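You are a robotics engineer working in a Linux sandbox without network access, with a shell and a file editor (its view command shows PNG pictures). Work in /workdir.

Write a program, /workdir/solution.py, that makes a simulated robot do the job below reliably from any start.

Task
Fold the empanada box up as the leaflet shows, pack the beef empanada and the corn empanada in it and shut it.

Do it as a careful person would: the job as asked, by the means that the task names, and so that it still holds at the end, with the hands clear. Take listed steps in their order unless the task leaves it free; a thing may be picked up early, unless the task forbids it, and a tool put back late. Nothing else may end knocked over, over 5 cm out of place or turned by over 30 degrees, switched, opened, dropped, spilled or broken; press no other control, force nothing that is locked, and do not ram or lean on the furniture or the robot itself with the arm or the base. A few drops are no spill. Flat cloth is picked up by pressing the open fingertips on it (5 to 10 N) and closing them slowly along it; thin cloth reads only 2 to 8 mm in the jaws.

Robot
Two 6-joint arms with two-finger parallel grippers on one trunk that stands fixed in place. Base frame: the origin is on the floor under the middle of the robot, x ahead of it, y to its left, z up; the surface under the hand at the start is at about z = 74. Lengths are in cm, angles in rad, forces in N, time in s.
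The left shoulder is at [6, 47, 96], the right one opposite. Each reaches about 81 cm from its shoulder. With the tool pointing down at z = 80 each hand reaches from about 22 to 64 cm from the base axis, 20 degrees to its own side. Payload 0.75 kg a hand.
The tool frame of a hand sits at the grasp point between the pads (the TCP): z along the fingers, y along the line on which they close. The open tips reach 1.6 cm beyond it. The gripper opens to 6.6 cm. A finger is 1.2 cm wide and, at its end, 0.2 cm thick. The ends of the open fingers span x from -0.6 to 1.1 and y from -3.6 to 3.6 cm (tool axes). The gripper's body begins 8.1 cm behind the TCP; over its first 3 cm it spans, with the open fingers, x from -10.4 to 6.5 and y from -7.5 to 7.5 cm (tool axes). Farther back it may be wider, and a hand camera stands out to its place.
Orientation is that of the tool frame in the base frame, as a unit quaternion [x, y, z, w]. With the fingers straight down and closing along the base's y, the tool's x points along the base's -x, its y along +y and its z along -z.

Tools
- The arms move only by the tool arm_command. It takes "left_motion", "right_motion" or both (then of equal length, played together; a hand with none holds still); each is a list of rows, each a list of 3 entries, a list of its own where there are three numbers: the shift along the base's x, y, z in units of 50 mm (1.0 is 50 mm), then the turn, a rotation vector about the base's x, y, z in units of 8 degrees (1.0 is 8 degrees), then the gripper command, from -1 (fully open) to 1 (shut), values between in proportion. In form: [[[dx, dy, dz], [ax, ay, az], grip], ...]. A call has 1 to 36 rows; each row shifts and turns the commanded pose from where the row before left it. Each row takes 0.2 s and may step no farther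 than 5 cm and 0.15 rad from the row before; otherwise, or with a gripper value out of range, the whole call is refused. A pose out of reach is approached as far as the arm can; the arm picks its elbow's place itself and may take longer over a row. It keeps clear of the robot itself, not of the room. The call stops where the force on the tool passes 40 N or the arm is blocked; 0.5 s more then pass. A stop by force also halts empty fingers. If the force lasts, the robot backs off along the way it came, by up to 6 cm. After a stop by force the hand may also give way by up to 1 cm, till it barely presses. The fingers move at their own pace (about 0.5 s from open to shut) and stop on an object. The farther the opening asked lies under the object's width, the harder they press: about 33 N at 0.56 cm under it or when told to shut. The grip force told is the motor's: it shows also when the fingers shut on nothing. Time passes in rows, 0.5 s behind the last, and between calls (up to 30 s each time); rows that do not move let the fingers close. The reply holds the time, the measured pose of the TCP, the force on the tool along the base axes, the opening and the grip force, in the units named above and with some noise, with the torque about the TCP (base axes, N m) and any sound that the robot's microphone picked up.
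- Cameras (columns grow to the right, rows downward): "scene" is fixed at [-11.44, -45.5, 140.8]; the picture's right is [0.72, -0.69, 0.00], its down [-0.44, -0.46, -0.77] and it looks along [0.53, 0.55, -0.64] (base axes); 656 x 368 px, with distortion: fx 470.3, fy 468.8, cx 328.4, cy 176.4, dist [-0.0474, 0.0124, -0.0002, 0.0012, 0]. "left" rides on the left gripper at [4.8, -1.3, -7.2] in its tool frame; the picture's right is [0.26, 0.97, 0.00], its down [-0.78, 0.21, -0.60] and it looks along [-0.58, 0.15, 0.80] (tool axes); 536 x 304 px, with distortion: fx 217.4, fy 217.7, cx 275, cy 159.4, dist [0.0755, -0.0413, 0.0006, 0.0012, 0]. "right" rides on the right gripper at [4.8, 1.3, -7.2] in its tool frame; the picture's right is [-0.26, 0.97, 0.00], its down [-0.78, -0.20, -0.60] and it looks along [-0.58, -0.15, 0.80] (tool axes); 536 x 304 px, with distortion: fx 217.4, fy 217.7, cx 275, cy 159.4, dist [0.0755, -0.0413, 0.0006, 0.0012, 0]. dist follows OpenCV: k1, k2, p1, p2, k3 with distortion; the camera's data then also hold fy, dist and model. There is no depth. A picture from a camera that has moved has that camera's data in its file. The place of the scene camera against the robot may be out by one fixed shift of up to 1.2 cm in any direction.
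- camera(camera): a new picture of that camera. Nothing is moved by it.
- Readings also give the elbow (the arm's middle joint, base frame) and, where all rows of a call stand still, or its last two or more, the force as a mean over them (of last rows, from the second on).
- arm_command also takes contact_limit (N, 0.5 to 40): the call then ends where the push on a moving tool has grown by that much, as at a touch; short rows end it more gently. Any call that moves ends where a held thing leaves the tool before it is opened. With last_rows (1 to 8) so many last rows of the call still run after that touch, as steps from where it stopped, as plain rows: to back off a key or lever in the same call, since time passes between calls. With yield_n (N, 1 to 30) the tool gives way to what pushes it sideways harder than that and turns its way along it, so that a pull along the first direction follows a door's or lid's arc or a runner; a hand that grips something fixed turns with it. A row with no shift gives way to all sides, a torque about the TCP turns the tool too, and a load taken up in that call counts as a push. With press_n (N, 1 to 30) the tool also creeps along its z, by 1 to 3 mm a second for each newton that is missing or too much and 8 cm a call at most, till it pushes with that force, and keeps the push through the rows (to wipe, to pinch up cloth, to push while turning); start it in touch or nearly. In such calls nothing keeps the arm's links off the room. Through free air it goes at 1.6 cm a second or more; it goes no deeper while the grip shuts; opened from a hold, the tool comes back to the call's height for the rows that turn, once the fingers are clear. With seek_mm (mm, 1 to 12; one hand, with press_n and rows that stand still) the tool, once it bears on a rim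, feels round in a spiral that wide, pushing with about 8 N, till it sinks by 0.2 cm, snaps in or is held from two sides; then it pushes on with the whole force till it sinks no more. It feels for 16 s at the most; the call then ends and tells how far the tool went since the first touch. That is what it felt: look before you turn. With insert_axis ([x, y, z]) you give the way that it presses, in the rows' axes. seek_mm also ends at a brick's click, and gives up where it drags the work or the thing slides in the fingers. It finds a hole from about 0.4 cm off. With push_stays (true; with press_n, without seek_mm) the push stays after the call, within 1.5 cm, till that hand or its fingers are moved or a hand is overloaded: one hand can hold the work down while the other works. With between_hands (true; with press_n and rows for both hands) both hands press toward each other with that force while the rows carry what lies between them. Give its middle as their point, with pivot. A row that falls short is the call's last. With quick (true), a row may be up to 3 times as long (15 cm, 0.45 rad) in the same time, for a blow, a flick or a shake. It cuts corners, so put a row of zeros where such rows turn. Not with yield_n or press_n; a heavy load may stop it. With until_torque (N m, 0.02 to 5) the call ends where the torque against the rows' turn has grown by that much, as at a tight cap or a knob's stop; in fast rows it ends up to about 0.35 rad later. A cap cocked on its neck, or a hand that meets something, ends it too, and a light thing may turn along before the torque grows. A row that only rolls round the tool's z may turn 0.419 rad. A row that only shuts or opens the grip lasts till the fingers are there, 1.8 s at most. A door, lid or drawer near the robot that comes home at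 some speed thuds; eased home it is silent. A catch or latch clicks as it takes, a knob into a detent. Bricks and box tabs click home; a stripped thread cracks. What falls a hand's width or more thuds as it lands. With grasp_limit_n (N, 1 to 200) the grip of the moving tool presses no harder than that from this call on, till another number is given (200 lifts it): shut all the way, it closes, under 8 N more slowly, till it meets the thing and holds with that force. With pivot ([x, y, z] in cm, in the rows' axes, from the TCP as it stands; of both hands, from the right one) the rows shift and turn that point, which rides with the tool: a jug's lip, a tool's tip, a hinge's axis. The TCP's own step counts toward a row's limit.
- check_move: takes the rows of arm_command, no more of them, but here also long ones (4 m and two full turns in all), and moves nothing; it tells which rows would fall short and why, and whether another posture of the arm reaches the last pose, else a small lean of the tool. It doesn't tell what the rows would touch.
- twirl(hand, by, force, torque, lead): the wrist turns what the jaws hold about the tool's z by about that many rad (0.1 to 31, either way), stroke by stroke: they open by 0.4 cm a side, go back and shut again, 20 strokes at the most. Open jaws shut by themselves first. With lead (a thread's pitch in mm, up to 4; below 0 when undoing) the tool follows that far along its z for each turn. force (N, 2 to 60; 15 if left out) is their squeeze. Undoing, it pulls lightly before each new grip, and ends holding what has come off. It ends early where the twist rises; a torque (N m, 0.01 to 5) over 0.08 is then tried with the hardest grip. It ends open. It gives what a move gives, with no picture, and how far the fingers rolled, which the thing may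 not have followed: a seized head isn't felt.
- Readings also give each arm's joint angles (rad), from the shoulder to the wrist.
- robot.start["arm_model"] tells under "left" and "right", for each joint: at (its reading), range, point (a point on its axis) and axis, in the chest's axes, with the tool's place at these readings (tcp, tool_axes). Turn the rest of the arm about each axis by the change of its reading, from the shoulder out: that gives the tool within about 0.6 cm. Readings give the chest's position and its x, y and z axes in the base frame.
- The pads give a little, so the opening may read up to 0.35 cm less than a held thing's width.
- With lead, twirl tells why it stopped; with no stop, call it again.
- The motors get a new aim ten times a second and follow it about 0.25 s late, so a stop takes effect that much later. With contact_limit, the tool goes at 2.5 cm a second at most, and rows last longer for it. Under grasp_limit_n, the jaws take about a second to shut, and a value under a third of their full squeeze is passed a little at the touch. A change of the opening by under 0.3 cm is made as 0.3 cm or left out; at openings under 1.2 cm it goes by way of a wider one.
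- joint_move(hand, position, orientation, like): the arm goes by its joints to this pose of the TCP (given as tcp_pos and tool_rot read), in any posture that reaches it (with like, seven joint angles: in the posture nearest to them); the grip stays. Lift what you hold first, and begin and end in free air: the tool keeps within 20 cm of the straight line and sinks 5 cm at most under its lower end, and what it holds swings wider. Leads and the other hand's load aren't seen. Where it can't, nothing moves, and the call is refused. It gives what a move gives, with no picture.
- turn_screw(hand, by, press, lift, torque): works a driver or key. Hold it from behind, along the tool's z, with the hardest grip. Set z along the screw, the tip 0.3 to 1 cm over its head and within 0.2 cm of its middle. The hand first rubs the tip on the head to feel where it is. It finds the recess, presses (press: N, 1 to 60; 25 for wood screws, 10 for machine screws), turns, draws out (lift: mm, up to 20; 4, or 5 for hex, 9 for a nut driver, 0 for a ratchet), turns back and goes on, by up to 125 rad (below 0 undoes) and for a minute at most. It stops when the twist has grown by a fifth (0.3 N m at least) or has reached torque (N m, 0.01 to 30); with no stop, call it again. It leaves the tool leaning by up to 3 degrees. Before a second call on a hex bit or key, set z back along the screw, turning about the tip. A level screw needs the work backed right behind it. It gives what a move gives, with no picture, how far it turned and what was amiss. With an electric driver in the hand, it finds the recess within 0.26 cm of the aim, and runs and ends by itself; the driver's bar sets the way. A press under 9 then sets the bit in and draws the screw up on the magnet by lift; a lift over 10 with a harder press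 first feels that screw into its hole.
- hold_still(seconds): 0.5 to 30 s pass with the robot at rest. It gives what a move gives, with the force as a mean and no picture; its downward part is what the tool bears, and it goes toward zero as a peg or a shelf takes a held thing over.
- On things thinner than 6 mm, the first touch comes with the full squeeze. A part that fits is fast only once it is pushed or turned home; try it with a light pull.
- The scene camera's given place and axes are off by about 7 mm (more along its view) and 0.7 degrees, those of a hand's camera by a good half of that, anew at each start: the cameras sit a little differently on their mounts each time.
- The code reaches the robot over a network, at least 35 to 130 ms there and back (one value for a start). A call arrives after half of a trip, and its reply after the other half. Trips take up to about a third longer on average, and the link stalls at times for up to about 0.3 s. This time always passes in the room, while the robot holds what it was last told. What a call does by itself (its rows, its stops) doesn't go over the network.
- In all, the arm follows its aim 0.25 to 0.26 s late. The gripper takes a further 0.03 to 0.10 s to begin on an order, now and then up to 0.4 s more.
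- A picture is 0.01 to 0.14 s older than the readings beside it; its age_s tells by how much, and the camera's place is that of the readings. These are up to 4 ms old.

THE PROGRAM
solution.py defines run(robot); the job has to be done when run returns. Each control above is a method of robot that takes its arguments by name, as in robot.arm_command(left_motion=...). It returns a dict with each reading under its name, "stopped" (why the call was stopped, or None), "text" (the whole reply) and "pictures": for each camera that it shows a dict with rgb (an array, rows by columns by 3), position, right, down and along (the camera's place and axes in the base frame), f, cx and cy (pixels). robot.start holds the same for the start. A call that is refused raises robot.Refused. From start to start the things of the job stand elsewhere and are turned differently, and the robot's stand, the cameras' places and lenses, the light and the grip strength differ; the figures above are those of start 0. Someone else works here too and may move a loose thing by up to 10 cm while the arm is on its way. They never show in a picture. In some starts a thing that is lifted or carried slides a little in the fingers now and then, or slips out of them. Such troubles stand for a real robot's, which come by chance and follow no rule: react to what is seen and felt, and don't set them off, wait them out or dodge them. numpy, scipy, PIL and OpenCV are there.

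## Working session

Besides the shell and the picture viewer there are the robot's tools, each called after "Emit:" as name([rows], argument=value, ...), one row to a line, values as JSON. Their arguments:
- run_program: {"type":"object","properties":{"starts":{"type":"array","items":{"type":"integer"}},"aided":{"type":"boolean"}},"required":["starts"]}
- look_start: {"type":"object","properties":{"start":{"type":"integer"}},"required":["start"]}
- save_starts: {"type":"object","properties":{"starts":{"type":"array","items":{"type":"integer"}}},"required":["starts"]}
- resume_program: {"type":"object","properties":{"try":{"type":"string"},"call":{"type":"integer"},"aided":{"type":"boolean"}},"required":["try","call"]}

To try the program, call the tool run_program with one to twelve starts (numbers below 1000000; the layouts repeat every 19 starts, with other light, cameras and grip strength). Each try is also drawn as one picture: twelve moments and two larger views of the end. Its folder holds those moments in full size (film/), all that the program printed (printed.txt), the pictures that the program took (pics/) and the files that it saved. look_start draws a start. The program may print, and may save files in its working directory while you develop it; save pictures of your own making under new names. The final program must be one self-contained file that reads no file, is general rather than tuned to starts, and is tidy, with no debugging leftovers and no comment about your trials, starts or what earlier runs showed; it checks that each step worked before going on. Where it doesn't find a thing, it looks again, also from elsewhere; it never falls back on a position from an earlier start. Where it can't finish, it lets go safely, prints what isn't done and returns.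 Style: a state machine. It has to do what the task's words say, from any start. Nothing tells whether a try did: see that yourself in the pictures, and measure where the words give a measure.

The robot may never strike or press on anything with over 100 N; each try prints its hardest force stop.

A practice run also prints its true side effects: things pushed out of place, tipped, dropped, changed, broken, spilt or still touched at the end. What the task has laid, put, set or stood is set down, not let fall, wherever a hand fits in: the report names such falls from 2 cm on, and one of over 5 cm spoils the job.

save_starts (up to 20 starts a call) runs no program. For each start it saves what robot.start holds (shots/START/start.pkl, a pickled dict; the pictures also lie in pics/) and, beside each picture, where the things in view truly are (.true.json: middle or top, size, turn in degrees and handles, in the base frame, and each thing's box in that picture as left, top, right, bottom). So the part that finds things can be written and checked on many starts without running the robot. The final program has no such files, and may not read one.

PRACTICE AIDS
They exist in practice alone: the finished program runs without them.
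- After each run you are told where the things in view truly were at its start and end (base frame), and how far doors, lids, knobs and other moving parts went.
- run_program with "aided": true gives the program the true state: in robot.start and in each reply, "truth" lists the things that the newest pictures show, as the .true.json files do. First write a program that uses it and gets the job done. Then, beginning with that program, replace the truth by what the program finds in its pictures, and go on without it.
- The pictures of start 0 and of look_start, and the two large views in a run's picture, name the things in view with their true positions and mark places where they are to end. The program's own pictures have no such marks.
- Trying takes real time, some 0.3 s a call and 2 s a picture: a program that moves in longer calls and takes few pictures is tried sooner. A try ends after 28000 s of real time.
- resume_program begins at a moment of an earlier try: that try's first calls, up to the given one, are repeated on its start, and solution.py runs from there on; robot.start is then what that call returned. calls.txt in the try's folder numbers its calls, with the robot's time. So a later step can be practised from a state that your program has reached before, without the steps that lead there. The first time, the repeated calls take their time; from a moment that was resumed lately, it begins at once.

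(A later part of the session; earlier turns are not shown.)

```bash
cd /workdir && cat src/a_geom.py src/c_motion.py
```

```text
import copy
import re
from collections import Counter

import cv2
import numpy as np
from scipy.sparse import coo_matrix
from scipy.sparse.csgraph import dijkstra
from scipy.spatial import cKDTree
from scipy.spatial.distance import cdist
from scipy.spatial.transform import Rotation

# ---------------------------------------------------------------- geometry (cm, rad, N)

TABLE = 74.0
rad, deg, norm = np.radians, np.degrees, np.linalg.norm


def vec(*values):
    return np.array(values[0] if len(values) == 1 else values, float)


EX, EY, UP = np.eye(3)
ZERO = np.zeros(3)


def turn(rotvec):
    return Rotation.from_rotvec(rotvec).as_matrix()


def rotvec(matrix):
    return Rotation.from_matrix(matrix).as_rotvec()


def turn_z(angle):
    return turn(np.multiply.outer(angle, UP))


def turn_y(angle):
    return turn(np.multiply.outer(angle, EY))


def wrap(angle):
    return (angle + np.pi) % (2 * np.pi) - np.pi


def unit(v):
    return v / (norm(v, axis=-1, keepdims=True) + 1e-12)


def apply(matrices, vectors):
    return np.einsum('...ij,...j->...i', matrices, vectors)


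def tool_axes(along, closing):
    """Tool orientation with the fingers along `along`, closing as near to `closing` as can be."""
    z = unit(vec(along))
    y = unit(closing - z * np.dot(closing, z))
    return np.column_stack([np.cross(y, z), y, z])


def leaning(toward, degrees):
    """Direction of fingers that point down and, by so many degrees, toward a level direction."""
    return np.sin(rad(degrees)) * unit(vec(toward)) - np.cos(rad(degrees)) * UP


# ---------------------------------------------------------------- the arms

SIGN = {'left': -1.0, 'right': 1.0}
UPPER_ARM, FOREARM, HAND_LENGTH, ELBOW_BEND = 30.586, 30.0, 19.98, 0.1962
JOINT_LOW = vec(-3.0, -1.75, 0.1, -2.9, 0.2, -2.98)
JOINT_HIGH = vec(3.0, 1.19, 3.0, 2.9, 2.15, 2.98)
JOINT_STIFFNESS = vec(50, 265, 227, 78, 37, 10.4)
OPEN = 6.6
TIP = vec(0.35, 0, 1.78)


def finger(side, gap=OPEN):
    """The end of one finger's inner face in the tool frame."""
    return TIP + side * gap / 2 * EY


def shoulder(hand):
    return vec(6.01, -47 * SIGN[hand], 96.0)


def linkage(hand, q):
    """Tool position and orientation, and a point and the direction of each joint's axis."""
    s, base = SIGN[hand], shoulder(hand)
    waist = turn_z(s * q[0])
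    elbow = base + waist @ turn_y(q[1] + ELBOW_BEND)[:, 2] * UPPER_ARM
    forearm = waist @ turn_y(q[1] + q[2])
    wrist = elbow + forearm[:, 2] * FOREARM
    rolled = forearm @ turn_z(s * q[3])
    tool = rolled @ turn_y(q[4]) @ turn_z(s * q[5])
    points = vec(base, base, elbow, wrist, wrist, wrist)
    axes = vec(s * UP, waist[:, 1], waist[:, 1], s * forearm[:, 2], rolled[:, 1], s * tool[:, 2])
    return wrist + tool[:, 2] * HAND_LENGTH, tool, points, axes


def inverse(hand, p, R):
    """Joint angles for tool poses (any number of them); NaN where the wrist is out of reach."""
    s = SIGN[hand]
    w = p - R[..., 2] * HAND_LENGTH - shoulder(hand)
    heading, level = np.arctan2(w[..., 1], w[..., 0]), np.hypot(w[..., 0], w[..., 1])
    span, slope = np.hypot(level, w[..., 2]), np.arctan2(level, w[..., 2])
    with np.errstate(invalid='ignore'):
        upper = slope - np.arccos((UPPER_ARM**2 + span**2 - FOREARM**2) / (2 * UPPER_ARM * span))
        fore = slope + np.arccos((FOREARM**2 + span**2 - UPPER_ARM**2) / (2 * FOREARM * span))
    c, n = np.cos(heading)[..., None], np.sin(heading)[..., None]
    outward, across = c * R[..., 0, :] + n * R[..., 1, :], c * R[..., 1, :] - n * R[..., 0, :]
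    c, n = np.cos(fore)[..., None], np.sin(fore)[..., None]
    normal, along = c * outward - n * R[..., 2, :], n * outward + c * R[..., 2, :]
    return np.stack([s * heading, upper - ELBOW_BEND, fore - upper + ELBOW_BEND,
                     s * np.arctan2(across[..., 2], normal[..., 2]),
                     np.arccos(np.clip(along[..., 2], -1, 1)),
                     s * np.arctan2(along[..., 1], -along[..., 0])], -1)


def joint_margin(q):
    return np.nan_to_num(np.minimum(q - JOINT_LOW, JOINT_HIGH - q), nan=-1).min(-1)


def gravity_torques(hand, q):
    _, tool, points, axes = linkage(hand, q)
    base, elbow, wrist = points[0], points[2], points[3]
    masses = ((0.79, base + 0.7 * (elbow - base), 2), (0.73, elbow + 0.6 * (wrist - elbow), 3),
              (0.85, wrist + 7.5 * tool[:, 2], 6))
    torques = np.zeros(6)
    for mass, centre, n in masses:
        torques[:n] += mass * 0.0981 * (np.cross(centre - points[:n], -UP) * axes[:n]).sum(1)
    return torques


# ---------------------------------------------------------------- the box
# Box frame: origin on the table under the floor's middle, y from the front wall to the lid.
# Panels that come in pairs end in '+' or '-', by the sign of their x.

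HALF = 0.15


def both_halves(half):
    return half + [(-x, y) for x, y in half[::-1]]


def blank_panels():
    """Each panel's parent, a point of its hinge, the way out from the hinge, and its flat outline."""
    panels = {
        'floor': (None, (0, 0), (0, 0), both_halves([(8.15, -7.65), (8.15, 7.65)])),
        'front': ('floor', (0, -7.65), (0, -1), both_halves([(8.15, -12.15), (8.15, -7.65)])),
        'top': ('front', (0, -12.15), (0, -1), both_halves([(7.8, -12.85), (7.8, -12.15)])),
        'inner': ('top', (0, -12.85), (0, -1), both_halves([(7.53, -17.17), (7.8, -12.85)])),
        'back': ('floor', (0, 7.65), (0, 1), both_halves([(8.15, 7.65), (8.15, 12.15)])),
        'lid': ('back', (0, 12.15), (0, 1), both_halves([(7.72, 12.15), (7.72, 26.45)])),
        'flap': ('lid', (0, 26.45), (0, 1), both_halves([(7.12, 26.45), (5.97, 30.03)]))}
    for s, end in ((1, '+'), (-1, '-')):
        pairs = {
            'side': ('floor', (8.15, 0), (1, 0), [(8.15, -7.32), (12.62, -7.32), (12.62, 7.32), (8.15, 7.32)]),
            'front ear': ('side' + end, (10.4, -7.32), (0, -1),
                          [(8.35, -7.32), (8.35, -13.14), (11.4, -13.14), (12.4, -11.3), (12.4, -7.32)]),
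            'back ear': ('side' + end, (10.4, 7.32), (0, 1),
                         [(8.35, 7.32), (12.45, 7.32), (12.45, 10.5), (11.4, 12.4), (8.35, 12.4)]),
            'wing': ('lid', (7.72, 20.5), (1, 0), [(7.72, 12.58), (9.45, 13.65), (10.55, 15.15),
                                                   (11.37, 16.75), (11.37, 24.25), (7.72, 25.75)])}
        for name, (parent, hinge, out, outline) in pairs.items():
            panels[name + end] = (parent, (s * hinge[0], hinge[1]), (s * out[0], out[1]),
                                  [(s * x, y) for x, y in outline[::s]])
    return panels


PANELS = blank_panels()
NAMES = list(PANELS)
INDEX = {name: i for i, name in enumerate(NAMES)}
COUNT = len(NAMES)
PARENT = [INDEX.get(PANELS[name][0], -1) for name in NAMES]
HINGE = vec([[*PANELS[name][1], HALF] for name in NAMES])
OUT = vec([[*PANELS[name][2], 0] for name in NAMES])
AXIS = np.cross(OUT, UP)
OUTLINE = [vec(PANELS[name][3]) for name in NAMES]
WIDTH = vec([((OUTLINE[i] - HINGE[i, :2]) @ OUT[i, :2]).max() for i in range(COUNT)])


def ancestors(i):
    return [i] + ancestors(PARENT[i]) if i > 0 else []


MOVED_BY = np.array([[j in ancestors(i) for j in range(COUNT)] for i in range(COUNT)])


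def panel_frames(angles):
    """Each panel's turn and shift from its flat place, in the box frame."""
    R, t = turn(AXIS * angles[:, None]), np.zeros((COUNT, 3))
    for i in range(1, COUNT):
        k = PARENT[i]
        R[i] = R[k] @ R[i]
        t[i] = R[k] @ HINGE[i] + t[k] - R[i] @ HINGE[i]
    return R, t


def beyond_outline(outline, xy):
    """How far points lie outside a convex, anticlockwise outline (negative inside)."""
    edges = np.roll(outline, -1, 0) - outline
    normals = unit(np.column_stack([edges[:, 1], -edges[:, 0]]))
    return (xy @ normals.T - (outline * normals).sum(1)).max(-1)


def first_panel(frames, eye, rays, skip=None):
    """The first panel that each ray meets (-1 for none), and how far along the ray."""
    nearest, panel = np.full(len(rays), np.inf), np.full(len(rays), -1)
    for i, (R, t) in enumerate(zip(*frames)):
        origin, d = (eye - t) @ R, rays @ R
        s = (HALF - origin[2]) / np.where(np.abs(d[:, 2]) < 1e-9, 1e-9, d[:, 2])
        hit = (s > 0) & (s < nearest) & (beyond_outline(OUTLINE[i], origin[:2] + s[:, None] * d[:, :2]) < 0)
        if skip is not None:
            hit &= skip != i
        nearest[hit], panel[hit] = s[hit], i
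    return panel, nearest


def edge_samples(spacing=0.55):
    """Points along all panel edges: panel, hinge there (-1 on a cut edge), place, direction, way out."""
    rows = []
    for i, outline in enumerate(OUTLINE):
        joined = [j for j in range(COUNT) if i == PARENT[j] or j == PARENT[i]]
        for a, b in zip(outline, np.roll(outline, -1, 0)):
            along, n = unit(b - a), max(1, int(norm(b - a) / spacing))
            out = vec(along[1], -along[0])
            for p in a + np.outer((np.arange(n) + 0.5) / n, b - a):
                hinges = [max(i, j) for j in joined if beyond_outline(OUTLINE[j], p + 0.05 * out) < 0]
                rows.append((i, hinges[0] if hinges else -1, *p, HALF, *along, 0, *out, 0))
    rows = vec(rows)
    return rows[:, 0].astype(int), rows[:, 1].astype(int), rows[:, 2:5], rows[:, 5:8], rows[:, 8:11]


EDGE_PANEL, EDGE_HINGE, EDGE_POINT, EDGE_ALONG, EDGE_OUT = edge_samples()


# ---------------------------------------------------------------- moving

FULL_SQUEEZE = 200


class Trouble(Exception):
    """A step did not go as it should."""


class NoWay(Trouble):
    """A hand cannot get there; nothing has been moved."""


class Path:
    """True tool poses, one per row, each with a jaw gap and the force that the tool is to exert."""

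    def __init__(self, arm, origin=ZERO, axes=np.eye(3)):
        self.arm, self.origin, self.axes, self.keys = arm, origin, axes, []
        p, R = arm.aim()
        self.p, self.R = (p - origin) @ axes, axes.T @ R
        self.gap, self.push, self.pivot = arm.gap, arm.push @ axes, arm.pivot

    def put(self, point, R, pivot=None, gap=None, push=None):
        """One row that puts `pivot` (tool frame), where the push acts, at `point`."""
        self.pivot = self.pivot if pivot is None else pivot
        self.gap = self.gap if gap is None else gap
        self.push = self.push if push is None else vec(push)
        self.p, self.R = point - R @ self.pivot, R
        self.keys.append((self.origin + self.axes @ self.p, self.axes @ R, self.gap,
                          self.axes @ self.push, self.pivot))
        return self

    def to(self, point=None, R=None, pivot=None, gap=None, push=None, step=2.5, twist=0.1, rows=1):
        """A straight line of the pivot, with an even turn and an even change of the push."""
        pivot = self.pivot if pivot is None else pivot
        start, axes, force = self.p + self.R @ pivot, self.R, self.push
        shift = ZERO if point is None else point - start
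        rotation = ZERO if R is None else rotvec(R @ axes.T)
        more = ZERO if push is None else vec(push) - force
        rows = int(np.ceil(max(rows, norm(shift) / step, norm(rotation) / twist)))
        for share in np.arange(1, rows + 1) / rows:
            self.put(start + share * shift, turn(share * rotation) @ axes, pivot, gap, force + share * more)
        return self

    def by(self, shift, **options):
        return self.to(self.p + self.R @ self.pivot + shift, **options)


class Arm:
    """Turns true poses into rows, making up for the joints' friction, sag and softness."""

    def __init__(self, hand, belief):
        self.hand, self.belief = hand, belief
        self.gap, self.push, self.pivot, self.mounted, self.view = OPEN, ZERO, TIP, False, None

    def read(self, reply):
        self.read_p = vec(reply[self.hand + '_tcp_pos'])
        self.read_R = Rotation.from_quat(reply[self.hand + '_tool_rot']).as_matrix()
        self.q = inverse(self.hand, self.read_p, self.read_R)
        listed = np.delete(vec(reply[self.hand + '_joint angles']), 2)
        if not np.abs(self.q - listed).max() < 0.02:
            self.q = listed
        self.opening = reply[self.hand + '_opening']

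    def pose(self):
        return self.belief.tool(self.hand, self.q)

    def point(self, pivot=TIP):
        p, R = self.pose()
        return p + R @ pivot

    def holds_card(self):
        return 0.08 < self.opening < 0.5

    def aim(self):
        return self.belief.tool(self.hand, self.aim_q)

    def lag(self, q):
        """How far the joints sag, and how far friction holds them back."""
        weight = gravity_torques(self.hand, q)
        return (-weight * vec(0, 0.0029, 0.0024, 0.013, 0.027, 0),
                vec(0.0045, 0.003 + 0.0013 * abs(weight[1]), 0.0075, 0.0025, 0.0018, 0.004))

    def settle(self, commanded=None):
        """Aim at where the arm now is; `commanded` is the pose that the robot holds, if that has changed."""
        self.commanded = self.commanded if commanded is None else commanded
        self.aim_q, self.push = self.q, ZERO
        sag, band = self.lag(self.q)
        lead = np.nan_to_num(inverse(self.hand, *self.commanded) - self.q) - sag
        self.friction = np.clip(lead / band, -1, 1)
        self.rest = lead - band * self.friction

    def row(self, p, R, gap, push, pivot):
        """Shift and turn of the commanded pose that bring the tool to this true pose with this push."""
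        self.key = p, R, gap, push, pivot
        q = self.belief.joints(self.hand, p, R)
        moved = q - self.aim_q
        self.friction = np.clip(self.friction + moved / 0.001, -1, 1)
        self.rest = self.rest * np.exp(-np.abs(moved) / 0.02)
        sag, band = self.lag(q)
        p, R, points, axes = linkage(self.hand, q)
        torques = np.cross(axes, p + R @ pivot - points) @ push / 100
        p, R = linkage(self.hand, q + sag + band * self.friction + self.rest + torques / JOINT_STIFFNESS)[:2]
        shift, rotation = p - self.commanded[0], rotvec(R @ self.commanded[1].T)
        self.commanded, self.aim_q, self.gap, self.push, self.pivot = (p, R), q, gap, push, pivot
        return shift, rotation, 1 - 2 * gap / OPEN


class Rig:
    """The robot's two arms and three cameras."""

    def __init__(self, robot):
        self.robot, self.belief, self.room, self.wary = robot, Belief(), Room(), True
        self.clicks, self.squeeze = 0, FULL_SQUEEZE
        self.arms = {hand: Arm(hand, self.belief) for hand in SIGN}
        self.left, self.right = self.arms['left'], self.arms['right']
        self.read(robot.start)
        for arm in self.arms.values():
            arm.settle((arm.read_p, arm.read_R))

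    def read(self, reply):
        self.reply = reply
        self.clicks += sum(line.count('click') for line in reply['text'].splitlines() if 'heard' in line)
        for arm in self.arms.values():
            arm.read(reply)

    def view(self, camera, picture=None):
        view = View(picture or self.robot.camera(camera=camera)['pictures'][camera])
        view.camera = camera
        if camera in self.arms:
            arm = self.arms[camera]
            view.joints, view.mount = arm.q, (arm.read_R.T @ view.R, (view.t - arm.read_p) @ arm.read_R)
        self.hide_hands(view)
        if self.room.table is not None:
            R, eye = self.belief.camera(view)
            pixels = np.indices(view.light.shape)[::-1].reshape(2, -1).T
            view.backdrop = self.room.bare_table(eye, view.rays(pixels, R)).reshape(view.light.shape)
        return view

    def hide_hands(self, view):
        """Blank out the parts of a view that show the robot's hands."""
        R, t = self.belief.camera(view)
        mask = np.zeros(view.light.shape, np.uint8)
        for arm in self.arms.values():
            p, axes = arm.pose()
            if arm.hand == view.camera:
                for side in (1, -1):
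                    corners = (FINGER_HULL + arm.opening / 2 * EY) * [1, side, 1]
                    pixels = view.project(p + corners @ axes.T, R, t)[0]
                    cv2.fillConvexPoly(mask, cv2.convexHull(pixels.round().astype(np.int32)), 1)
            else:
                pixels, depth = view.project(hand_balls(p, axes, arm.opening), R, t)
                for pixel, distance, radius in zip(pixels, depth, RADII):
                    if distance > 2 * radius:
                        cv2.circle(mask, pixel.round().astype(int).tolist(), int(view.focal[0] * radius / distance), 1, -1)
        view.blank_out(mask)

    def path(self, arm):
        """A new path for this arm, in the box frame."""
        return Path(arm, *on_table(self.belief.pose))

    def on_box(self, point):
        origin, axes = on_table(self.belief.pose)
        return (point - origin) @ axes

    def play(self, *paths, holding=False):
        """Play paths together; raises Trouble where one is out of reach or is cut short.

        Card that leaves the fingers ends the paths only if a hand was meant to be `holding` it.
        """
        length = max(len(path.keys) for path in paths)
        keys = {path.arm: path.keys + path.keys[-1:] * (length - len(path.keys)) for path in paths}
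        for arm, own in keys.items():
            q = self.belief.joints(arm.hand, *(vec([key[k] for key in own]) for k in (0, 1)), sag=False)
            if joint_margin(q).min() < -0.03:
                raise NoWay(f'out of the {arm.hand} arm\'s reach')
        for _ in range(6):
            pressing = {arm: arm.key for arm in self.arms.values() if arm not in keys and arm.push.any()}
            done = self.send(keys)
            if done is None:
                return
            for arm in self.arms.values() if self.reply['stopped'] else keys:
                arm.settle(linkage(arm.hand, arm.q + arm.lag(arm.q)[0])[:2])
            if holding or 'left the tool' not in (self.reply['stopped'] or ''):
                break
            keys, length = {arm: own[done:] for arm, own in keys.items()}, length - done
            keys.update({arm: [key] * length for arm, key in pressing.items()})
        raise Trouble(self.reply['stopped'] or 'a move fell short')

    def send(self, keys):
        """Command the arms through these keys; None if all went well, else how many were done."""
        rows, numbers = {arm.hand + '_motion': [] for arm in keys}, []
        for number, moment in enumerate(zip(*keys.values())):
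            steps = [arm.row(*key) for arm, key in zip(keys, moment)]
            parts = 1 + int(max(max(norm(shift) / 4.8, norm(rotation) / 0.143) for shift, rotation, _ in steps))
            numbers += [number] * parts
            for motion, (shift, rotation, grip) in zip(rows.values(), steps):
                motion += [[(shift / 5 / parts).tolist(), (deg(rotation) / 8 / parts).tolist(), float(grip)]] * parts
        for first in range(0, len(numbers), 36):
            motions = {name: motion[first:first + 36] for name, motion in rows.items()}
            self.read(self.robot.arm_command(**motions, grasp_limit_n=self.squeeze))
            if self.reply['stopped'] or 'out of reach' in self.reply['text']:
                row = re.search(r'row (\d+)', self.reply['stopped'] or '')
                return numbers[min(first + (int(row[1]) - 1 if row else 35), len(numbers) - 1)]
        return None

    def wait(self, seconds):
        self.read(self.robot.hold_still(seconds=seconds))

    def jump(self, arm, q):
        """A move by the joints through free air, which also fixes the commanded pose."""
        p, R = linkage(arm.hand, q)[:2]
        self.read(self.robot.joint_move(hand=arm.hand, position=p.tolist(), like=np.insert(q, 2, 0).tolist(),
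                                        orientation=Rotation.from_matrix(R).as_quat().tolist()))
        arm.settle((p, R))

    def clearance(self, points):
        """Distance of points from the table, the things on it and the standing parts of the box."""
        gaps = np.minimum(self.room.clearance(points), points[..., 2] - TABLE)
        if self.belief.has_box:
            gaps = np.minimum(gaps, cKDTree(standing_points(self.belief.angles)).query(self.on_box(points))[0])
        return gaps

    def leeway(self, arm, joints, gap):
        """The least gap between a hand at these joint angles and the things round it or the other arm."""
        other = self.arms[OTHER[arm.hand]]
        balls = vec([hand_balls(*self.belief.tool(arm.hand, q), gap) for q in joints])
        gaps = self.clearance(balls)
        balls = np.concatenate([balls, [forearm_balls(arm.hand, q) for q in joints]], 1)
        others = np.concatenate([hand_balls(*other.pose(), other.gap), forearm_balls(other.hand, other.q)])
        radii = np.concatenate([RADII, [3.3] * 4])
        return min((gaps - RADII).min(), apart(balls, radii, others[None], radii).min())

    def travel(self, arm, p, R, gap=OPEN, pivot=TIP):
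        """Through free air to a tool pose in the base frame, by the lowest way that keeps clear."""
        (p0, R0), best = arm.aim(), None
        for rise, drop in ((0, 0), (3, 3), (0, 8), (8, 0), (8, 8), (14, 14), (20, 20)):
            level = max(p0[2] + rise, p[2] + drop)
            stops = vec([arm.aim_q, self.belief.joints(arm.hand, vec(*p0[:2], level if rise else p0[2]), R0),
                         self.belief.joints(arm.hand, vec(*p[:2], level if drop else p[2]), R),
                         self.belief.joints(arm.hand, p, R)])
            if joint_margin(stops[1:]).min() < -0.03:
                continue
            joints = np.concatenate([np.linspace(a, b, 2 + int(np.abs((b - a) * [18, 18, 14, 9, 9, 8]).max()))[1:]
                                     for a, b in zip(stops, stops[1:]) if np.abs(b - a).max() > 0.02]
                                    + [stops[-1:]])
            leeway = min(self.leeway(arm, joints, max(gap, arm.gap)), 2.5)
            if best is None or leeway > best[0] + 0.3:
                best = leeway, joints
            if leeway >= 2.2:
                break
        if best is None or best[0] < min(0, self.leeway(arm, [arm.aim_q], max(gap, arm.gap)) - 0.3):
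            raise NoWay(f'no free way for the {arm.hand} hand')
        path = Path(arm)
        for q in best[1]:
            there, axes = self.belief.tool(arm.hand, q)
            path.put(there + axes @ pivot, axes, pivot, gap, ZERO)
        self.play(path)
        if np.abs((arm.q - arm.aim_q) * [1.5, 1.5, 1.2, 1, 1, 1]).max() > 0.022:
            self.jump(arm, arm.aim_q)
            self.play(Path(arm).to(p + R @ pivot, R, rows=2))

    def approach(self, arm, point, R, pivot, gap):
        """Travel till `pivot` is at a point of the box frame."""
        origin, axes = on_table(self.belief.pose)
        self.travel(arm, origin + axes @ (point - R @ pivot), axes @ R, gap, pivot)
```

```bash
cd /workdir && cat src/e_plan.py src/g_look.py
```

```text
# ---------------------------------------------------------------- choosing where the hands go
# Scores are 0 at the limit of what can be done and 1 where it is comfortable.

OTHER = {'left': 'right', 'right': 'left'}
HOLD_FORCE = 23.0


def on_table(pose):
    """Origin and axes of a box at pose (x, y, yaw)."""
    return vec(pose[0], pose[1], TABLE), turn_z(pose[2])


def tool_keys(stops):
    """Tool poses and gaps from stops that each give a point, the tool's axes, its pivot at that point, and the gap."""
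    return [(point - R @ pivot, R, gap) for point, R, pivot, gap in stops]


class Poses:
    """Tool poses in the box frame; the last axis runs over the moments of one stroke."""

    def __init__(self, strokes):
        self.p, self.R, self.gap = (vec([[key[k] for key in keys] for keys in strokes]) for k in range(3))
        self.balls = hand_balls(self.p, self.R, self.gap)
        self.above_table = (self.balls[..., 2] - RADII)[..., BODY].min((1, 2))

    def comfort(self, rig, hand, pose, spare=0.0, among=slice(None)):
        """How well an arm reaches each stroke and keeps clear of the room, with the box at `pose`."""
        origin, axes = on_table(pose)
        q = rig.belief.joints(hand, origin + self.p[among] @ axes.T, axes @ self.R[among], sag=False)
        score = np.minimum((joint_margin(q).min(-1) - 0.02 - spare) / 0.12, self.above_table[among] / 1.5)
        score[(np.abs(np.diff(q, axis=1)) > np.pi).any((1, 2))] = -1
        near = score > 0
        gaps = rig.room.clearance(origin + self.balls[among][near] @ axes.T) - RADII
        score[near] = np.minimum(score[near], (gaps.min((1, 2)) - 0.5) / 2.5)
        return score


class Hold:
    """Fingertips pressed on a spot of the box."""

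    force, entry = HOLD_FORCE, 3 * UP

    def __init__(self, spot, R, lean, gap):
        self.spot, self.R, self.lean, self.gap = spot, R, lean, gap
        self.pivot = TIP - 0.5 * EX * np.sign(np.round(R[2, 0], 2))
        self.keys = tool_keys([(spot, R, self.pivot, gap)])


def clear_of(holds, standing):
    balls = Poses([hold.keys for hold in holds]).balls[:, 0]
    free = (cKDTree(standing).query(balls)[0] - RADII).min(1) > 0.7
    return [hold for hold, ok in zip(holds, free) if ok]


def holds_on(panels, standing):
    """Ways to press both open fingertips on these flat panels, clear of the standing ones."""
    outlines = [OUTLINE[INDEX[name]] for name in panels]
    spots = vec([(x, y, 2 * HALF) for x in np.arange(-9.9, 10, 3.3) for y in np.arange(-15.3, 26, 2.9)])
    holds = []
    for heading in rad(np.arange(0, 360, 30)):
        toward = turn_z(heading) @ EX
        across = np.cross(toward, UP)
        rim = spots[:, None, :2] + vec([a * 4.2 * across + b * 0.9 * toward for a in (1, -1) for b in (1, -1)])[:, :2]
        inside = (np.min([beyond_outline(outline, rim) for outline in outlines], 0) < 0).all(1)
        for lean in (-18, 5, 20, 31, 40):
            R = tool_axes(leaning(toward, lean), -across)
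            holds += [Hold(spot, R, lean, OPEN) for spot in spots[inside]]
    return clear_of(holds, standing)


def holds_from_behind(standing):
    """Ways to press the shut fingertips on the floor, reaching in between the back ears."""
    return clear_of([Hold(vec(x, y, 2 * HALF), tool_axes(leaning(turn_z(rad(skew)) @ -EY, lean), closing), lean, 0)
                     for x in (-2, 0, 2) for y in (2, 3.5, 5) for skew in range(-45, 46, 15) for lean in (20, 31, 40)
                     for closing in (np.cross(turn_z(rad(skew)) @ EY, UP), -np.cross(turn_z(rad(skew)) @ EY, UP), UP, -UP)],
                    standing)


class Job:
    """A step done by one hand while the other presses the box on the table.

    A subclass gives `ways` to do it, their `keys` (tool poses) and `load` (the twist on the holding hand), and the
    `outcome`: the angles at which it leaves hinges, of which the `watched` ones are to be looked at afterwards.
    """

    home, watched = vec(39, 25, np.pi), ()

    def prepare(self, holds):
        self.holds = holds
        self.work = Poses([self.keys(way) for way in self.ways])
        self.hold = Poses([hold.keys for hold in holds])
        gaps = apart(self.hold.balls[:, -1], RADII, self.work.balls.reshape(len(self.ways), -1, 3),
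                     np.tile(RADII, self.work.p.shape[1])).T
        spots = vec([hold.spot for hold in holds])
        twist = vec([self.load(way, spots) for way in self.ways])
        self.together = np.minimum((gaps - 1.0) / 3.0, (125 - twist) / 70)
        self.liking = (vec([self.like(way) for way in self.ways])[:, None] - twist / 500
                       - vec([abs(hold.lean) for hold in holds]) / 400)

    def like(self, way):
        return 0.0

    def stance(self, rig, pose, least=0.0):
        """The best (score, working hand, way, hold) with the box at `pose`; None if all score under `least`."""
        best = None
        for hand in SIGN:
            work = self.work.comfort(rig, hand, pose)
            ways = np.flatnonzero(work > least)
            holds = np.flatnonzero((self.together[ways] > least).any(0))
            if len(holds) == 0:
                continue
            hold = self.hold.comfort(rig, OTHER[hand], pose, 0.06, holds)
            score = np.minimum(np.minimum(work[ways, None], hold), self.together[np.ix_(ways, holds)])
            liked = np.where(score > least, np.minimum(score, 1) + self.liking[np.ix_(ways, holds)], -np.inf)
            i, j = np.unravel_index(liked.argmax(), liked.shape)
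            if score[i, j] > least and (best is None or liked[i, j] > best[0]):
                best = (liked[i, j], min(score[i, j], 1), hand, self.ways[ways[i]], self.holds[holds[j]])
        return best and best[1:]

    def run(self, rig, hand, way, hold):
        arm, holder = rig.arms[hand], rig.arms[OTHER[hand]]
        park(rig, arm)
        rig.approach(holder, hold.spot + hold.entry, hold.R, hold.pivot, hold.gap)
        check_box(rig, holder)
        rig.play(rig.path(holder).to(hold.spot + hold.entry / 5, hold.R).to(hold.spot, push=-hold.force * UP, rows=4))
        rig.approach(arm, *self.hover(way))
        check_box(rig, arm)
        self.perform(rig, arm, holder, way)
        for name, degrees in self.outcome.items():
            rig.belief.expect_angle(name, degrees, 4)
        park(rig, arm)
        rig.play(rig.path(holder).to(push=ZERO, rows=2).by(4 * UP))


# ---------------------------------------------------------------- finding things

def pose_grid(centre, spans, steps):
    axes = [c + step * np.arange(-int(span / step), int(span / step) + 1) for c, span, step in zip(centre, spans, steps)]
    return np.stack(np.meshgrid(*axes, indexing='ij'), -1)


def placed(poses, points):
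    """Points of a thing's own frame in the base frame, for each of its poses (x, y, yaw) on the table."""
    c, s = np.cos(poses[..., 2:]), np.sin(poses[..., 2:])
    x, y, z = points.T
    return np.stack([poses[..., :1] + c * x - s * y, poses[..., 1:2] + s * x + c * y, TABLE + z + 0 * c], -1)


def ring(half, count=9):
    """Points along the four sides of a rectangle."""
    shares = np.linspace(-1, 1, count)
    return vec([[x * half[0], y * half[1], 0] for s in (1, -1) for k in shares for x, y in ((s, k), (k, s))])


def locate(belief, views, inside, outside, material, centre, spans):
    """The pose at which the points `inside` show a thing's material and those `outside` the table, and a score."""
    def scores(poses, blur):
        total = 0
        for view in views:
            own = getattr(view, material)
            for points, image in ((inside, own - view.table), (outside, view.table - own)):
                pixels, depth = view.project(placed(poses, points), *belief.camera(view))
                values = view.sample(cv2.GaussianBlur(image, (0, 0), blur), pixels)
                total = total + (np.nan_to_num(values) * (depth > 3)).mean(1) / 2
        return total

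    steps = vec(2, 2, 0.1)
    for blur in (4, 2, 1):
        poses = pose_grid(centre, spans, steps).reshape(-1, 3)
        found = np.concatenate([scores(part, blur) for part in np.array_split(poses, 1 + len(poses) // 8000)])
        centre, spans, steps = poses[found.argmax()], 1.4 * steps, steps / 3
    return centre, found.max()


def locate_box(belief, view, centre, spans):
    frames, eye = panel_frames(belief.angles), belief.camera(view)[1]
    inside = card_points(belief.angles)[0][len(EDGE_POINT[::2]):][::3]
    rim = (apply(frames[0][EDGE_PANEL], EDGE_POINT) + frames[1][EDGE_PANEL])[::3] * [1, 1, 0]
    outside = np.concatenate([rim + 1.6 * way for way in (EX, -EX, EY, -EY)])
    origin, axes = on_table(centre)
    for above in (outside + 40 * UP, np.tile((eye - origin) @ axes, (len(outside), 1))):
        covered = [first_panel(frames, a, (p - a)[None])[0][0] >= 0 for a, p in zip(above, outside)]
        outside = outside[~np.array(covered)]
    return locate(belief, [view], inside, outside[::len(outside) // 70 + 1], 'pale', centre, spans)


def locate_board(belief, views, centre=(42, -18, 0), spans=(22, 30, 1.6)):
    inside = np.concatenate([ring(BOARD_HALF - 0.8, 6), ring(BOARD_HALF - 3.5, 3)]) + 0.8 * UP
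    return locate(belief, views, inside, ring(BOARD_HALF + 1.5, 7), 'wood', centre, spans)


def locate_leaflet(belief, views, centre=(62, 15, 0), spans=(18, 36, 0.8)):
    up = unit(vec(LEAFLET_DEEP, 0, LEAFLET_HIGH))
    foot = np.outer(np.linspace(-1, 1, 13), EY) * (LEAFLET_HALF - 1)
    ends = vec([s * (LEAFLET_HALF - 1) * EY + k * up for s in (1, -1) for k in (2, 4, 6, 9)])
    inside = np.concatenate([foot + 1.0 * up, ends, foot[::3] + 12 * up, foot[::3] + 24 * up])
    return locate(belief, views, inside, np.concatenate([foot - 1.2 * EX, ends * [1, 1.12, 1]]), 'pale', centre, spans)


def locate_table(belief, views):
    """The convex outline of the table top, as far as it shows."""
    cells = pose_grid((45, 15), (35, 75), (1, 1))
    points = np.concatenate([cells, np.full(cells.shape[:2] + (1,), TABLE)], -1)
    green = np.zeros(cells.shape[:2], np.uint8)
    for view in views:
        pixels, depth = view.project(points, *belief.camera(view))
        shown = (np.nan_to_num(view.sample(view.table, pixels)) > 0.7) & (depth > 3)
        green |= cv2.morphologyEx(shown.astype(np.uint8), cv2.MORPH_OPEN, np.ones((3, 3)))
    count, labels, stats, _ = cv2.connectedComponentsWithStats(green)
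    large = np.flatnonzero(stats[1:, cv2.CC_STAT_AREA] > 0.2 * stats[1:, cv2.CC_STAT_AREA].max(initial=0)) + 1
    if len(large) == 0:
        return None
    return cv2.convexHull(cells[np.isin(labels, large)].astype(np.float32))[:, 0].astype(float)


def match_box(belief, view, guess=None):
    """Fit the box model to a view, from the believed pose or from a guess; absorbs a good fit and tells so."""
    R, t, jacobian, before = belief.prediction(view)
    start = None
    if guess is not None:
        (axes, eye), (origin, turned) = belief.camera(view), on_table(guess)
        start = np.concatenate([(eye - origin) @ turned - t, rotvec(turned.T @ axes @ R.T), np.zeros(COUNT)])
    fit = fit_box(view, R, t, belief.angles, before, start)
    if fit is None:
        return False
    change, after, view.marks = fit
    matched, shown = view.marks.matched.sum(), (~view.marks.hidden).sum()
    good = matched >= max(20, 0.6 * shown) and change @ np.linalg.solve(before, change) < 60
    if good:
        belief.absorb(jacobian, before, change, after)
    return good


def find_box(belief, views, centre, spans):
    """Search the views for the box round a pose; the belief with the box there, or None if the model fits nowhere."""
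    halves = [vec(0, 0, 0), vec(0, 0, np.pi)] if spans[2] > 1.5 else [ZERO]
    guesses = [(*locate_box(belief, view, centre + half, spans), view) for view in views for half in halves]
    for pose, _, view in sorted(guesses, key=lambda guess: -guess[1]):
        trial = copy.deepcopy(belief)
        trial.expect_box(*pose, 3, 0.12)
        if match_box(trial, view) and view.marks.matched.sum() > 45:
            return trial
    return None


def resemblance(view, R, t, angles):
    """How well the box with these hinge angles explains a view from R, t (box frame), by its area and its edges."""
    covered = np.zeros(view.pale.shape, np.uint8)
    for outline, axes, shift in zip(OUTLINE, *panel_frames(angles)):
        pixels = view.project(np.insert(outline, 2, HALF, 1) @ axes.T + shift, R, t)[0]
        cv2.fillConvexPoly(covered, (8 * pixels).round().astype(np.int32), 1, shift=3)
    area = (view.pale * view.backdrop - view.table)[covered > 0].sum() * (norm(t) / view.focal[0])**2
    marks = Marks(view, R, t, angles)
    if len(marks.kind) == 0:
        return 0.6 * area
    marks.search(4)
    edges = marks.weight * np.exp(-(marks.offset / 3)**2) - 0.25 * ~marks.hidden
    return 0.6 * area + edges[marks.kind != CREASE].sum() * min(1, 40 / norm(t))


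def scan_hinges(belief, views, names):
    """Try these hinges at all angles; they stay as expected unless the views clearly speak for others."""
    cameras = []
    for view in views:
        R, t, _, covariance = belief.prediction(view)
        fit = fit_box(view, R, t, belief.angles, covariance)
        if fit is not None:
            cameras.append((view, turn(fit[0][3:6]) @ R, t + fit[0][:3]))
    expected = angles = belief.angles

    def score(option):
        return (sum(resemblance(*camera, option) for camera in cameras)
                - np.interp(deg(np.abs(option - expected)), (0, 8, 25, 125), (0, 0.6, 4, 6)).sum())

    for name in names * min(len(names), 2):
        options = [with_angle(angles, name, a) for a in range(0, 126, 3 if name in ('back', 'lid') else 6)]
        if name == 'back':
            slope = deg(angles[INDEX['back']] + angles[INDEX['lid']])
            options += [with_stand(angles, a, slope) for a in range(0, 93, 4)]
        angles = max([angles] + options, key=score)
    for name in names:
        belief.expect_angle(name, deg(angles[INDEX[name]]), 4)


def explain(belief, views, names):
    """The belief after scanning these hinges and fitting the box to the views; None if it fits none."""
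    trial = copy.deepcopy(belief)
    scan_hinges(trial, views, names)
    fitted = [view for view in views if match_box(trial, view)]
    return trial if sum(view.marks.matched.sum() for view in fitted) > 40 else None


# ---------------------------------------------------------------- looking

CAMERA_PLACE = vec(4.8, 0, -7.2)
PARKED = {'left': vec(27, 42, 100), 'right': vec(27, -38, 100)}
LOOKOUTS = {'left': ((38, 22), (46, 36), (36, 6)), 'right': ((42, -20), (48, -8), (34, -30))}


class Moved(Trouble):
    """A thing is not where it was."""


def parked(hand):
    return PARKED[hand], tool_axes(-UP, turn_z(SIGN[hand] * 0.4) @ EY)


def park(rig, *arms):
    for arm in arms:
        if norm(arm.aim()[0] - PARKED[arm.hand]) > 3:
            rig.travel(arm, *parked(arm.hand))


def viewpoints(rig, arm, target, distances, aims=(43,)):
    """Reachable tool poses, with their joint angles, from which a hand's camera sees a point so far off the fingers."""
    eyes = vec([CAMERA_PLACE + distance * turn_y(-rad(aim)) @ UP for distance in distances for aim in aims])
    R = vec([tool_axes(leaning(toward, lean), np.cross(UP, toward))
             for toward in turn_z(rad(np.arange(0, 360, 20))) @ EX for lean in (-30, -15, 0, 15, 30)])
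    p, R = np.concatenate([target - R @ eye for eye in eyes]), np.concatenate([R] * len(eyes))
    q = rig.belief.joints(arm.hand, p, R, sag=False)
    clear = (rig.clearance(hand_balls(p, R, OPEN)) - RADII).min(1)
    good = (joint_margin(q) > 0.1) & (clear > 4) & (np.abs(q[:, 3]) < 1.3) & (q[:, 4] > 0.5) & (p[:, 2] > TABLE + 11)
    return p[good], R[good], q[good]


def look_with(rig, arm, picture=None):
    view = rig.view(arm.hand, picture)
    if arm.opening > OPEN - 0.1:
        arm.view, arm.mounted = view, arm.mounted or rig.belief.calibrate_mount(view)
    return view


def look_from_best(rig, arm, p, R, costs):
    """A view from the cheapest of these tool poses that the hand can get to."""
    park(rig, rig.arms[OTHER[arm.hand]])
    for k in np.argsort(costs)[:5]:
        try:
            rig.travel(arm, p[k], R[k])
            return look_with(rig, arm)
        except NoWay:
            continue
    raise NoWay(f'the {arm.hand} hand has no place to look from')


def look_down(rig, arm, spot):
    """A view of a spot of the table by a hand's camera, as steeply from above as the arm can."""
    p, R, q = viewpoints(rig, arm, vec(*spot[:2], TABLE + 2), (30,), (24,))
    return look_from_best(rig, arm, p, R, norm(q - arm.q, axis=1) / 8 + R[:, 2] @ turn_y(-rad(24)) @ UP)


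def doubt(rig, arm, p, R, names):
    """How uncertain the box's place and these hinges would be after a look from this tool pose."""
    view, (origin, axes) = arm.view, on_table(rig.belief.pose)
    eye, aim = p + R @ view.mount[1], R @ view.mount[0]
    marks = Marks(view, axes.T @ aim, (eye - origin) @ axes, rig.belief.angles)
    covered = cv2.dilate(view.covered.astype(np.uint8), np.ones((25, 25)))[tuple(marks.pixels.round().astype(int).T[::-1])]
    backed = (marks.kind != OUTLINE_EDGE) | rig.room.bare_table(eye, view.rays(marks.pixels, aim))
    jacobian = marks.jacobian[backed & (covered == 0)] / 4
    watched = np.isin(NAMES, names)
    prior = np.concatenate([[0.8] * 3, [0.02] * 3, np.where(watched, 0.4, 0.04)])
    spread = np.sqrt(np.diag(np.linalg.inv(jacobian.T @ jacobian + np.diag(prior**-2))))
    return 3 * spread[:3].sum() + deg(spread[6:][watched]).sum() + 100 / (10 + len(jacobian))


def look_at_hinges(rig, names, earlier):
    """A view that shows the box and these hinges well, from another side than the earlier views."""
    origin, axes = on_table(rig.belief.pose)
    points, panels = card_points(rig.belief.angles)
    shown = np.isin(panels, [INDEX[name] for name in names or ['floor']])
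    target, choices = origin + axes @ (0.7 * points[shown].mean(0) + 0.3 * points.mean(0)), []
    for arm in rig.arms.values():
        p, R, q = viewpoints(rig, arm, target, (30,), (22, 43))
        costs = vec([doubt(rig, arm, *pose, names) for pose in zip(p, R)]) + norm(q - arm.q, axis=1) / 2
        for view in earlier:
            costs += np.maximum(20 - norm(p + R @ CAMERA_PLACE - view.t, axis=1), 0)
        choices.append((costs.min(initial=np.inf) + (arm is rig.right), arm, p, R, costs))
    return look_from_best(rig, *min(choices, key=lambda choice: choice[0])[1:])


def inspect(rig, names=()):
    """Bring the box's pose and these hinges up to date; what is not as expected is looked at again."""
    belief, names, views = rig.belief, list(names), []
    belief.loosen_box(0.8, 0.04)
    for look in range(4):
        views.append(look_at_hinges(rig, names, views))
        if look == 0:
            views.append(rig.view('scene'))
        found = explain(belief, views, names)
        if found is None:
            moved = find_box(belief, views[-2:], belief.pose, (14, 14, 0.7))
            if moved is not None:
                belief.expect_box(*moved.pose, 0.8, 0.04)
                found = explain(belief, views, names)
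        if found is not None and (look > 0 or np.abs(found.angles - belief.angles).max() < rad(9)):
            belief.take_over(found)
            return
    raise Trouble('the box was not found')


def check_box(rig, arm):
    """Refine the box's pose with a hand's camera just before that hand touches it."""
    before = rig.belief.pose
    rig.belief.loosen_box(0.4, 0.02)
    for camera in (arm.hand, 'scene'):
        view = rig.view(camera)
        if match_box(rig.belief, view):
            if norm((rig.belief.pose - before) * [1, 1, 15]) > 2.0:
                raise Moved('the box has shifted')
            if view.marks.matched.sum() > 35:
                return
        elif rig.wary and view.marks is not None and (~view.marks.hidden).sum() > 35:
            raise Moved('the box is not where it was')


def calibrate(rig, arm, count):
    """Look at the box in several different postures, which tells the arm's errors; returns the views."""
    origin, axes = on_table(rig.belief.pose)
    middle = origin + 6 * axes[:, 1]
    nearer = middle + 9 * axes[:, 1] * np.sign((shoulder(arm.hand) - middle) @ axes[:, 1])
    p, R, q = (np.concatenate(part) for part in zip(*(viewpoints(rig, arm, spot, (27, 34)) for spot in (middle, nearer))))
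    views, tried, weights = [], [arm.q], vec(1, 1, 1, 1.5, 1.5, 0.6)
    while len(views) < count and len(tried) <= count + 3 and len(q):
        view = look_from_best(rig, arm, p, R, -cdist(q * weights, vec(tried) * weights).min(1))
        tried.append(arm.q)
        if match_box(rig.belief, view) or match_box(
                rig.belief, view, locate_box(rig.belief, view, rig.belief.pose, (7, 7, 0.25))[0]):
            views.append(view)
    return views


def map_room(rig, views):
    board, board_score = locate_board(rig.belief, views)
    leaflet, leaflet_score = locate_leaflet(rig.belief, views)
    rig.room.board = board if board_score > 0.5 else None
    rig.room.leaflet = leaflet if leaflet_score > 0.5 else None
    rig.room.table = locate_table(rig.belief, views)


def survey(rig):
    """Find the table, the box, the board and the leaflet, and learn the arms' and cameras' errors."""
    pictures = rig.robot.start['pictures']
    views = [rig.view('scene', pictures['scene'])] + [look_with(rig, arm, pictures[arm.hand]) for arm in rig.arms.values()]
    for arm in rig.arms.values():
        rig.jump(arm, inverse(arm.hand, *parked(arm.hand)))
    views.append(rig.view('scene'))
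    map_room(rig, views)
    anywhere = vec(40, 20, 0), (20, 28, np.pi / 2)
    found = find_box(rig.belief, [view for view in views if view.camera != 'right'], *anywhere)
    for spot in LOOKOUTS['left']:
        if found is None:
            views.append(look_down(rig, rig.left, spot))
            found = find_box(rig.belief, views[-1:], *anywhere)
    if found is None:
        raise Trouble('the box was not found')
    rig.belief.take_over(found)
    for view in views:
        match_box(rig.belief, view)
    map_room(rig, views)
    views += calibrate(rig, rig.left, 4) + calibrate(rig, rig.right, 4)
    for spot in LOOKOUTS['right']:
        views.append(look_down(rig, rig.right, spot))
        map_room(rig, views)
        if rig.room.board is not None:
            break
```

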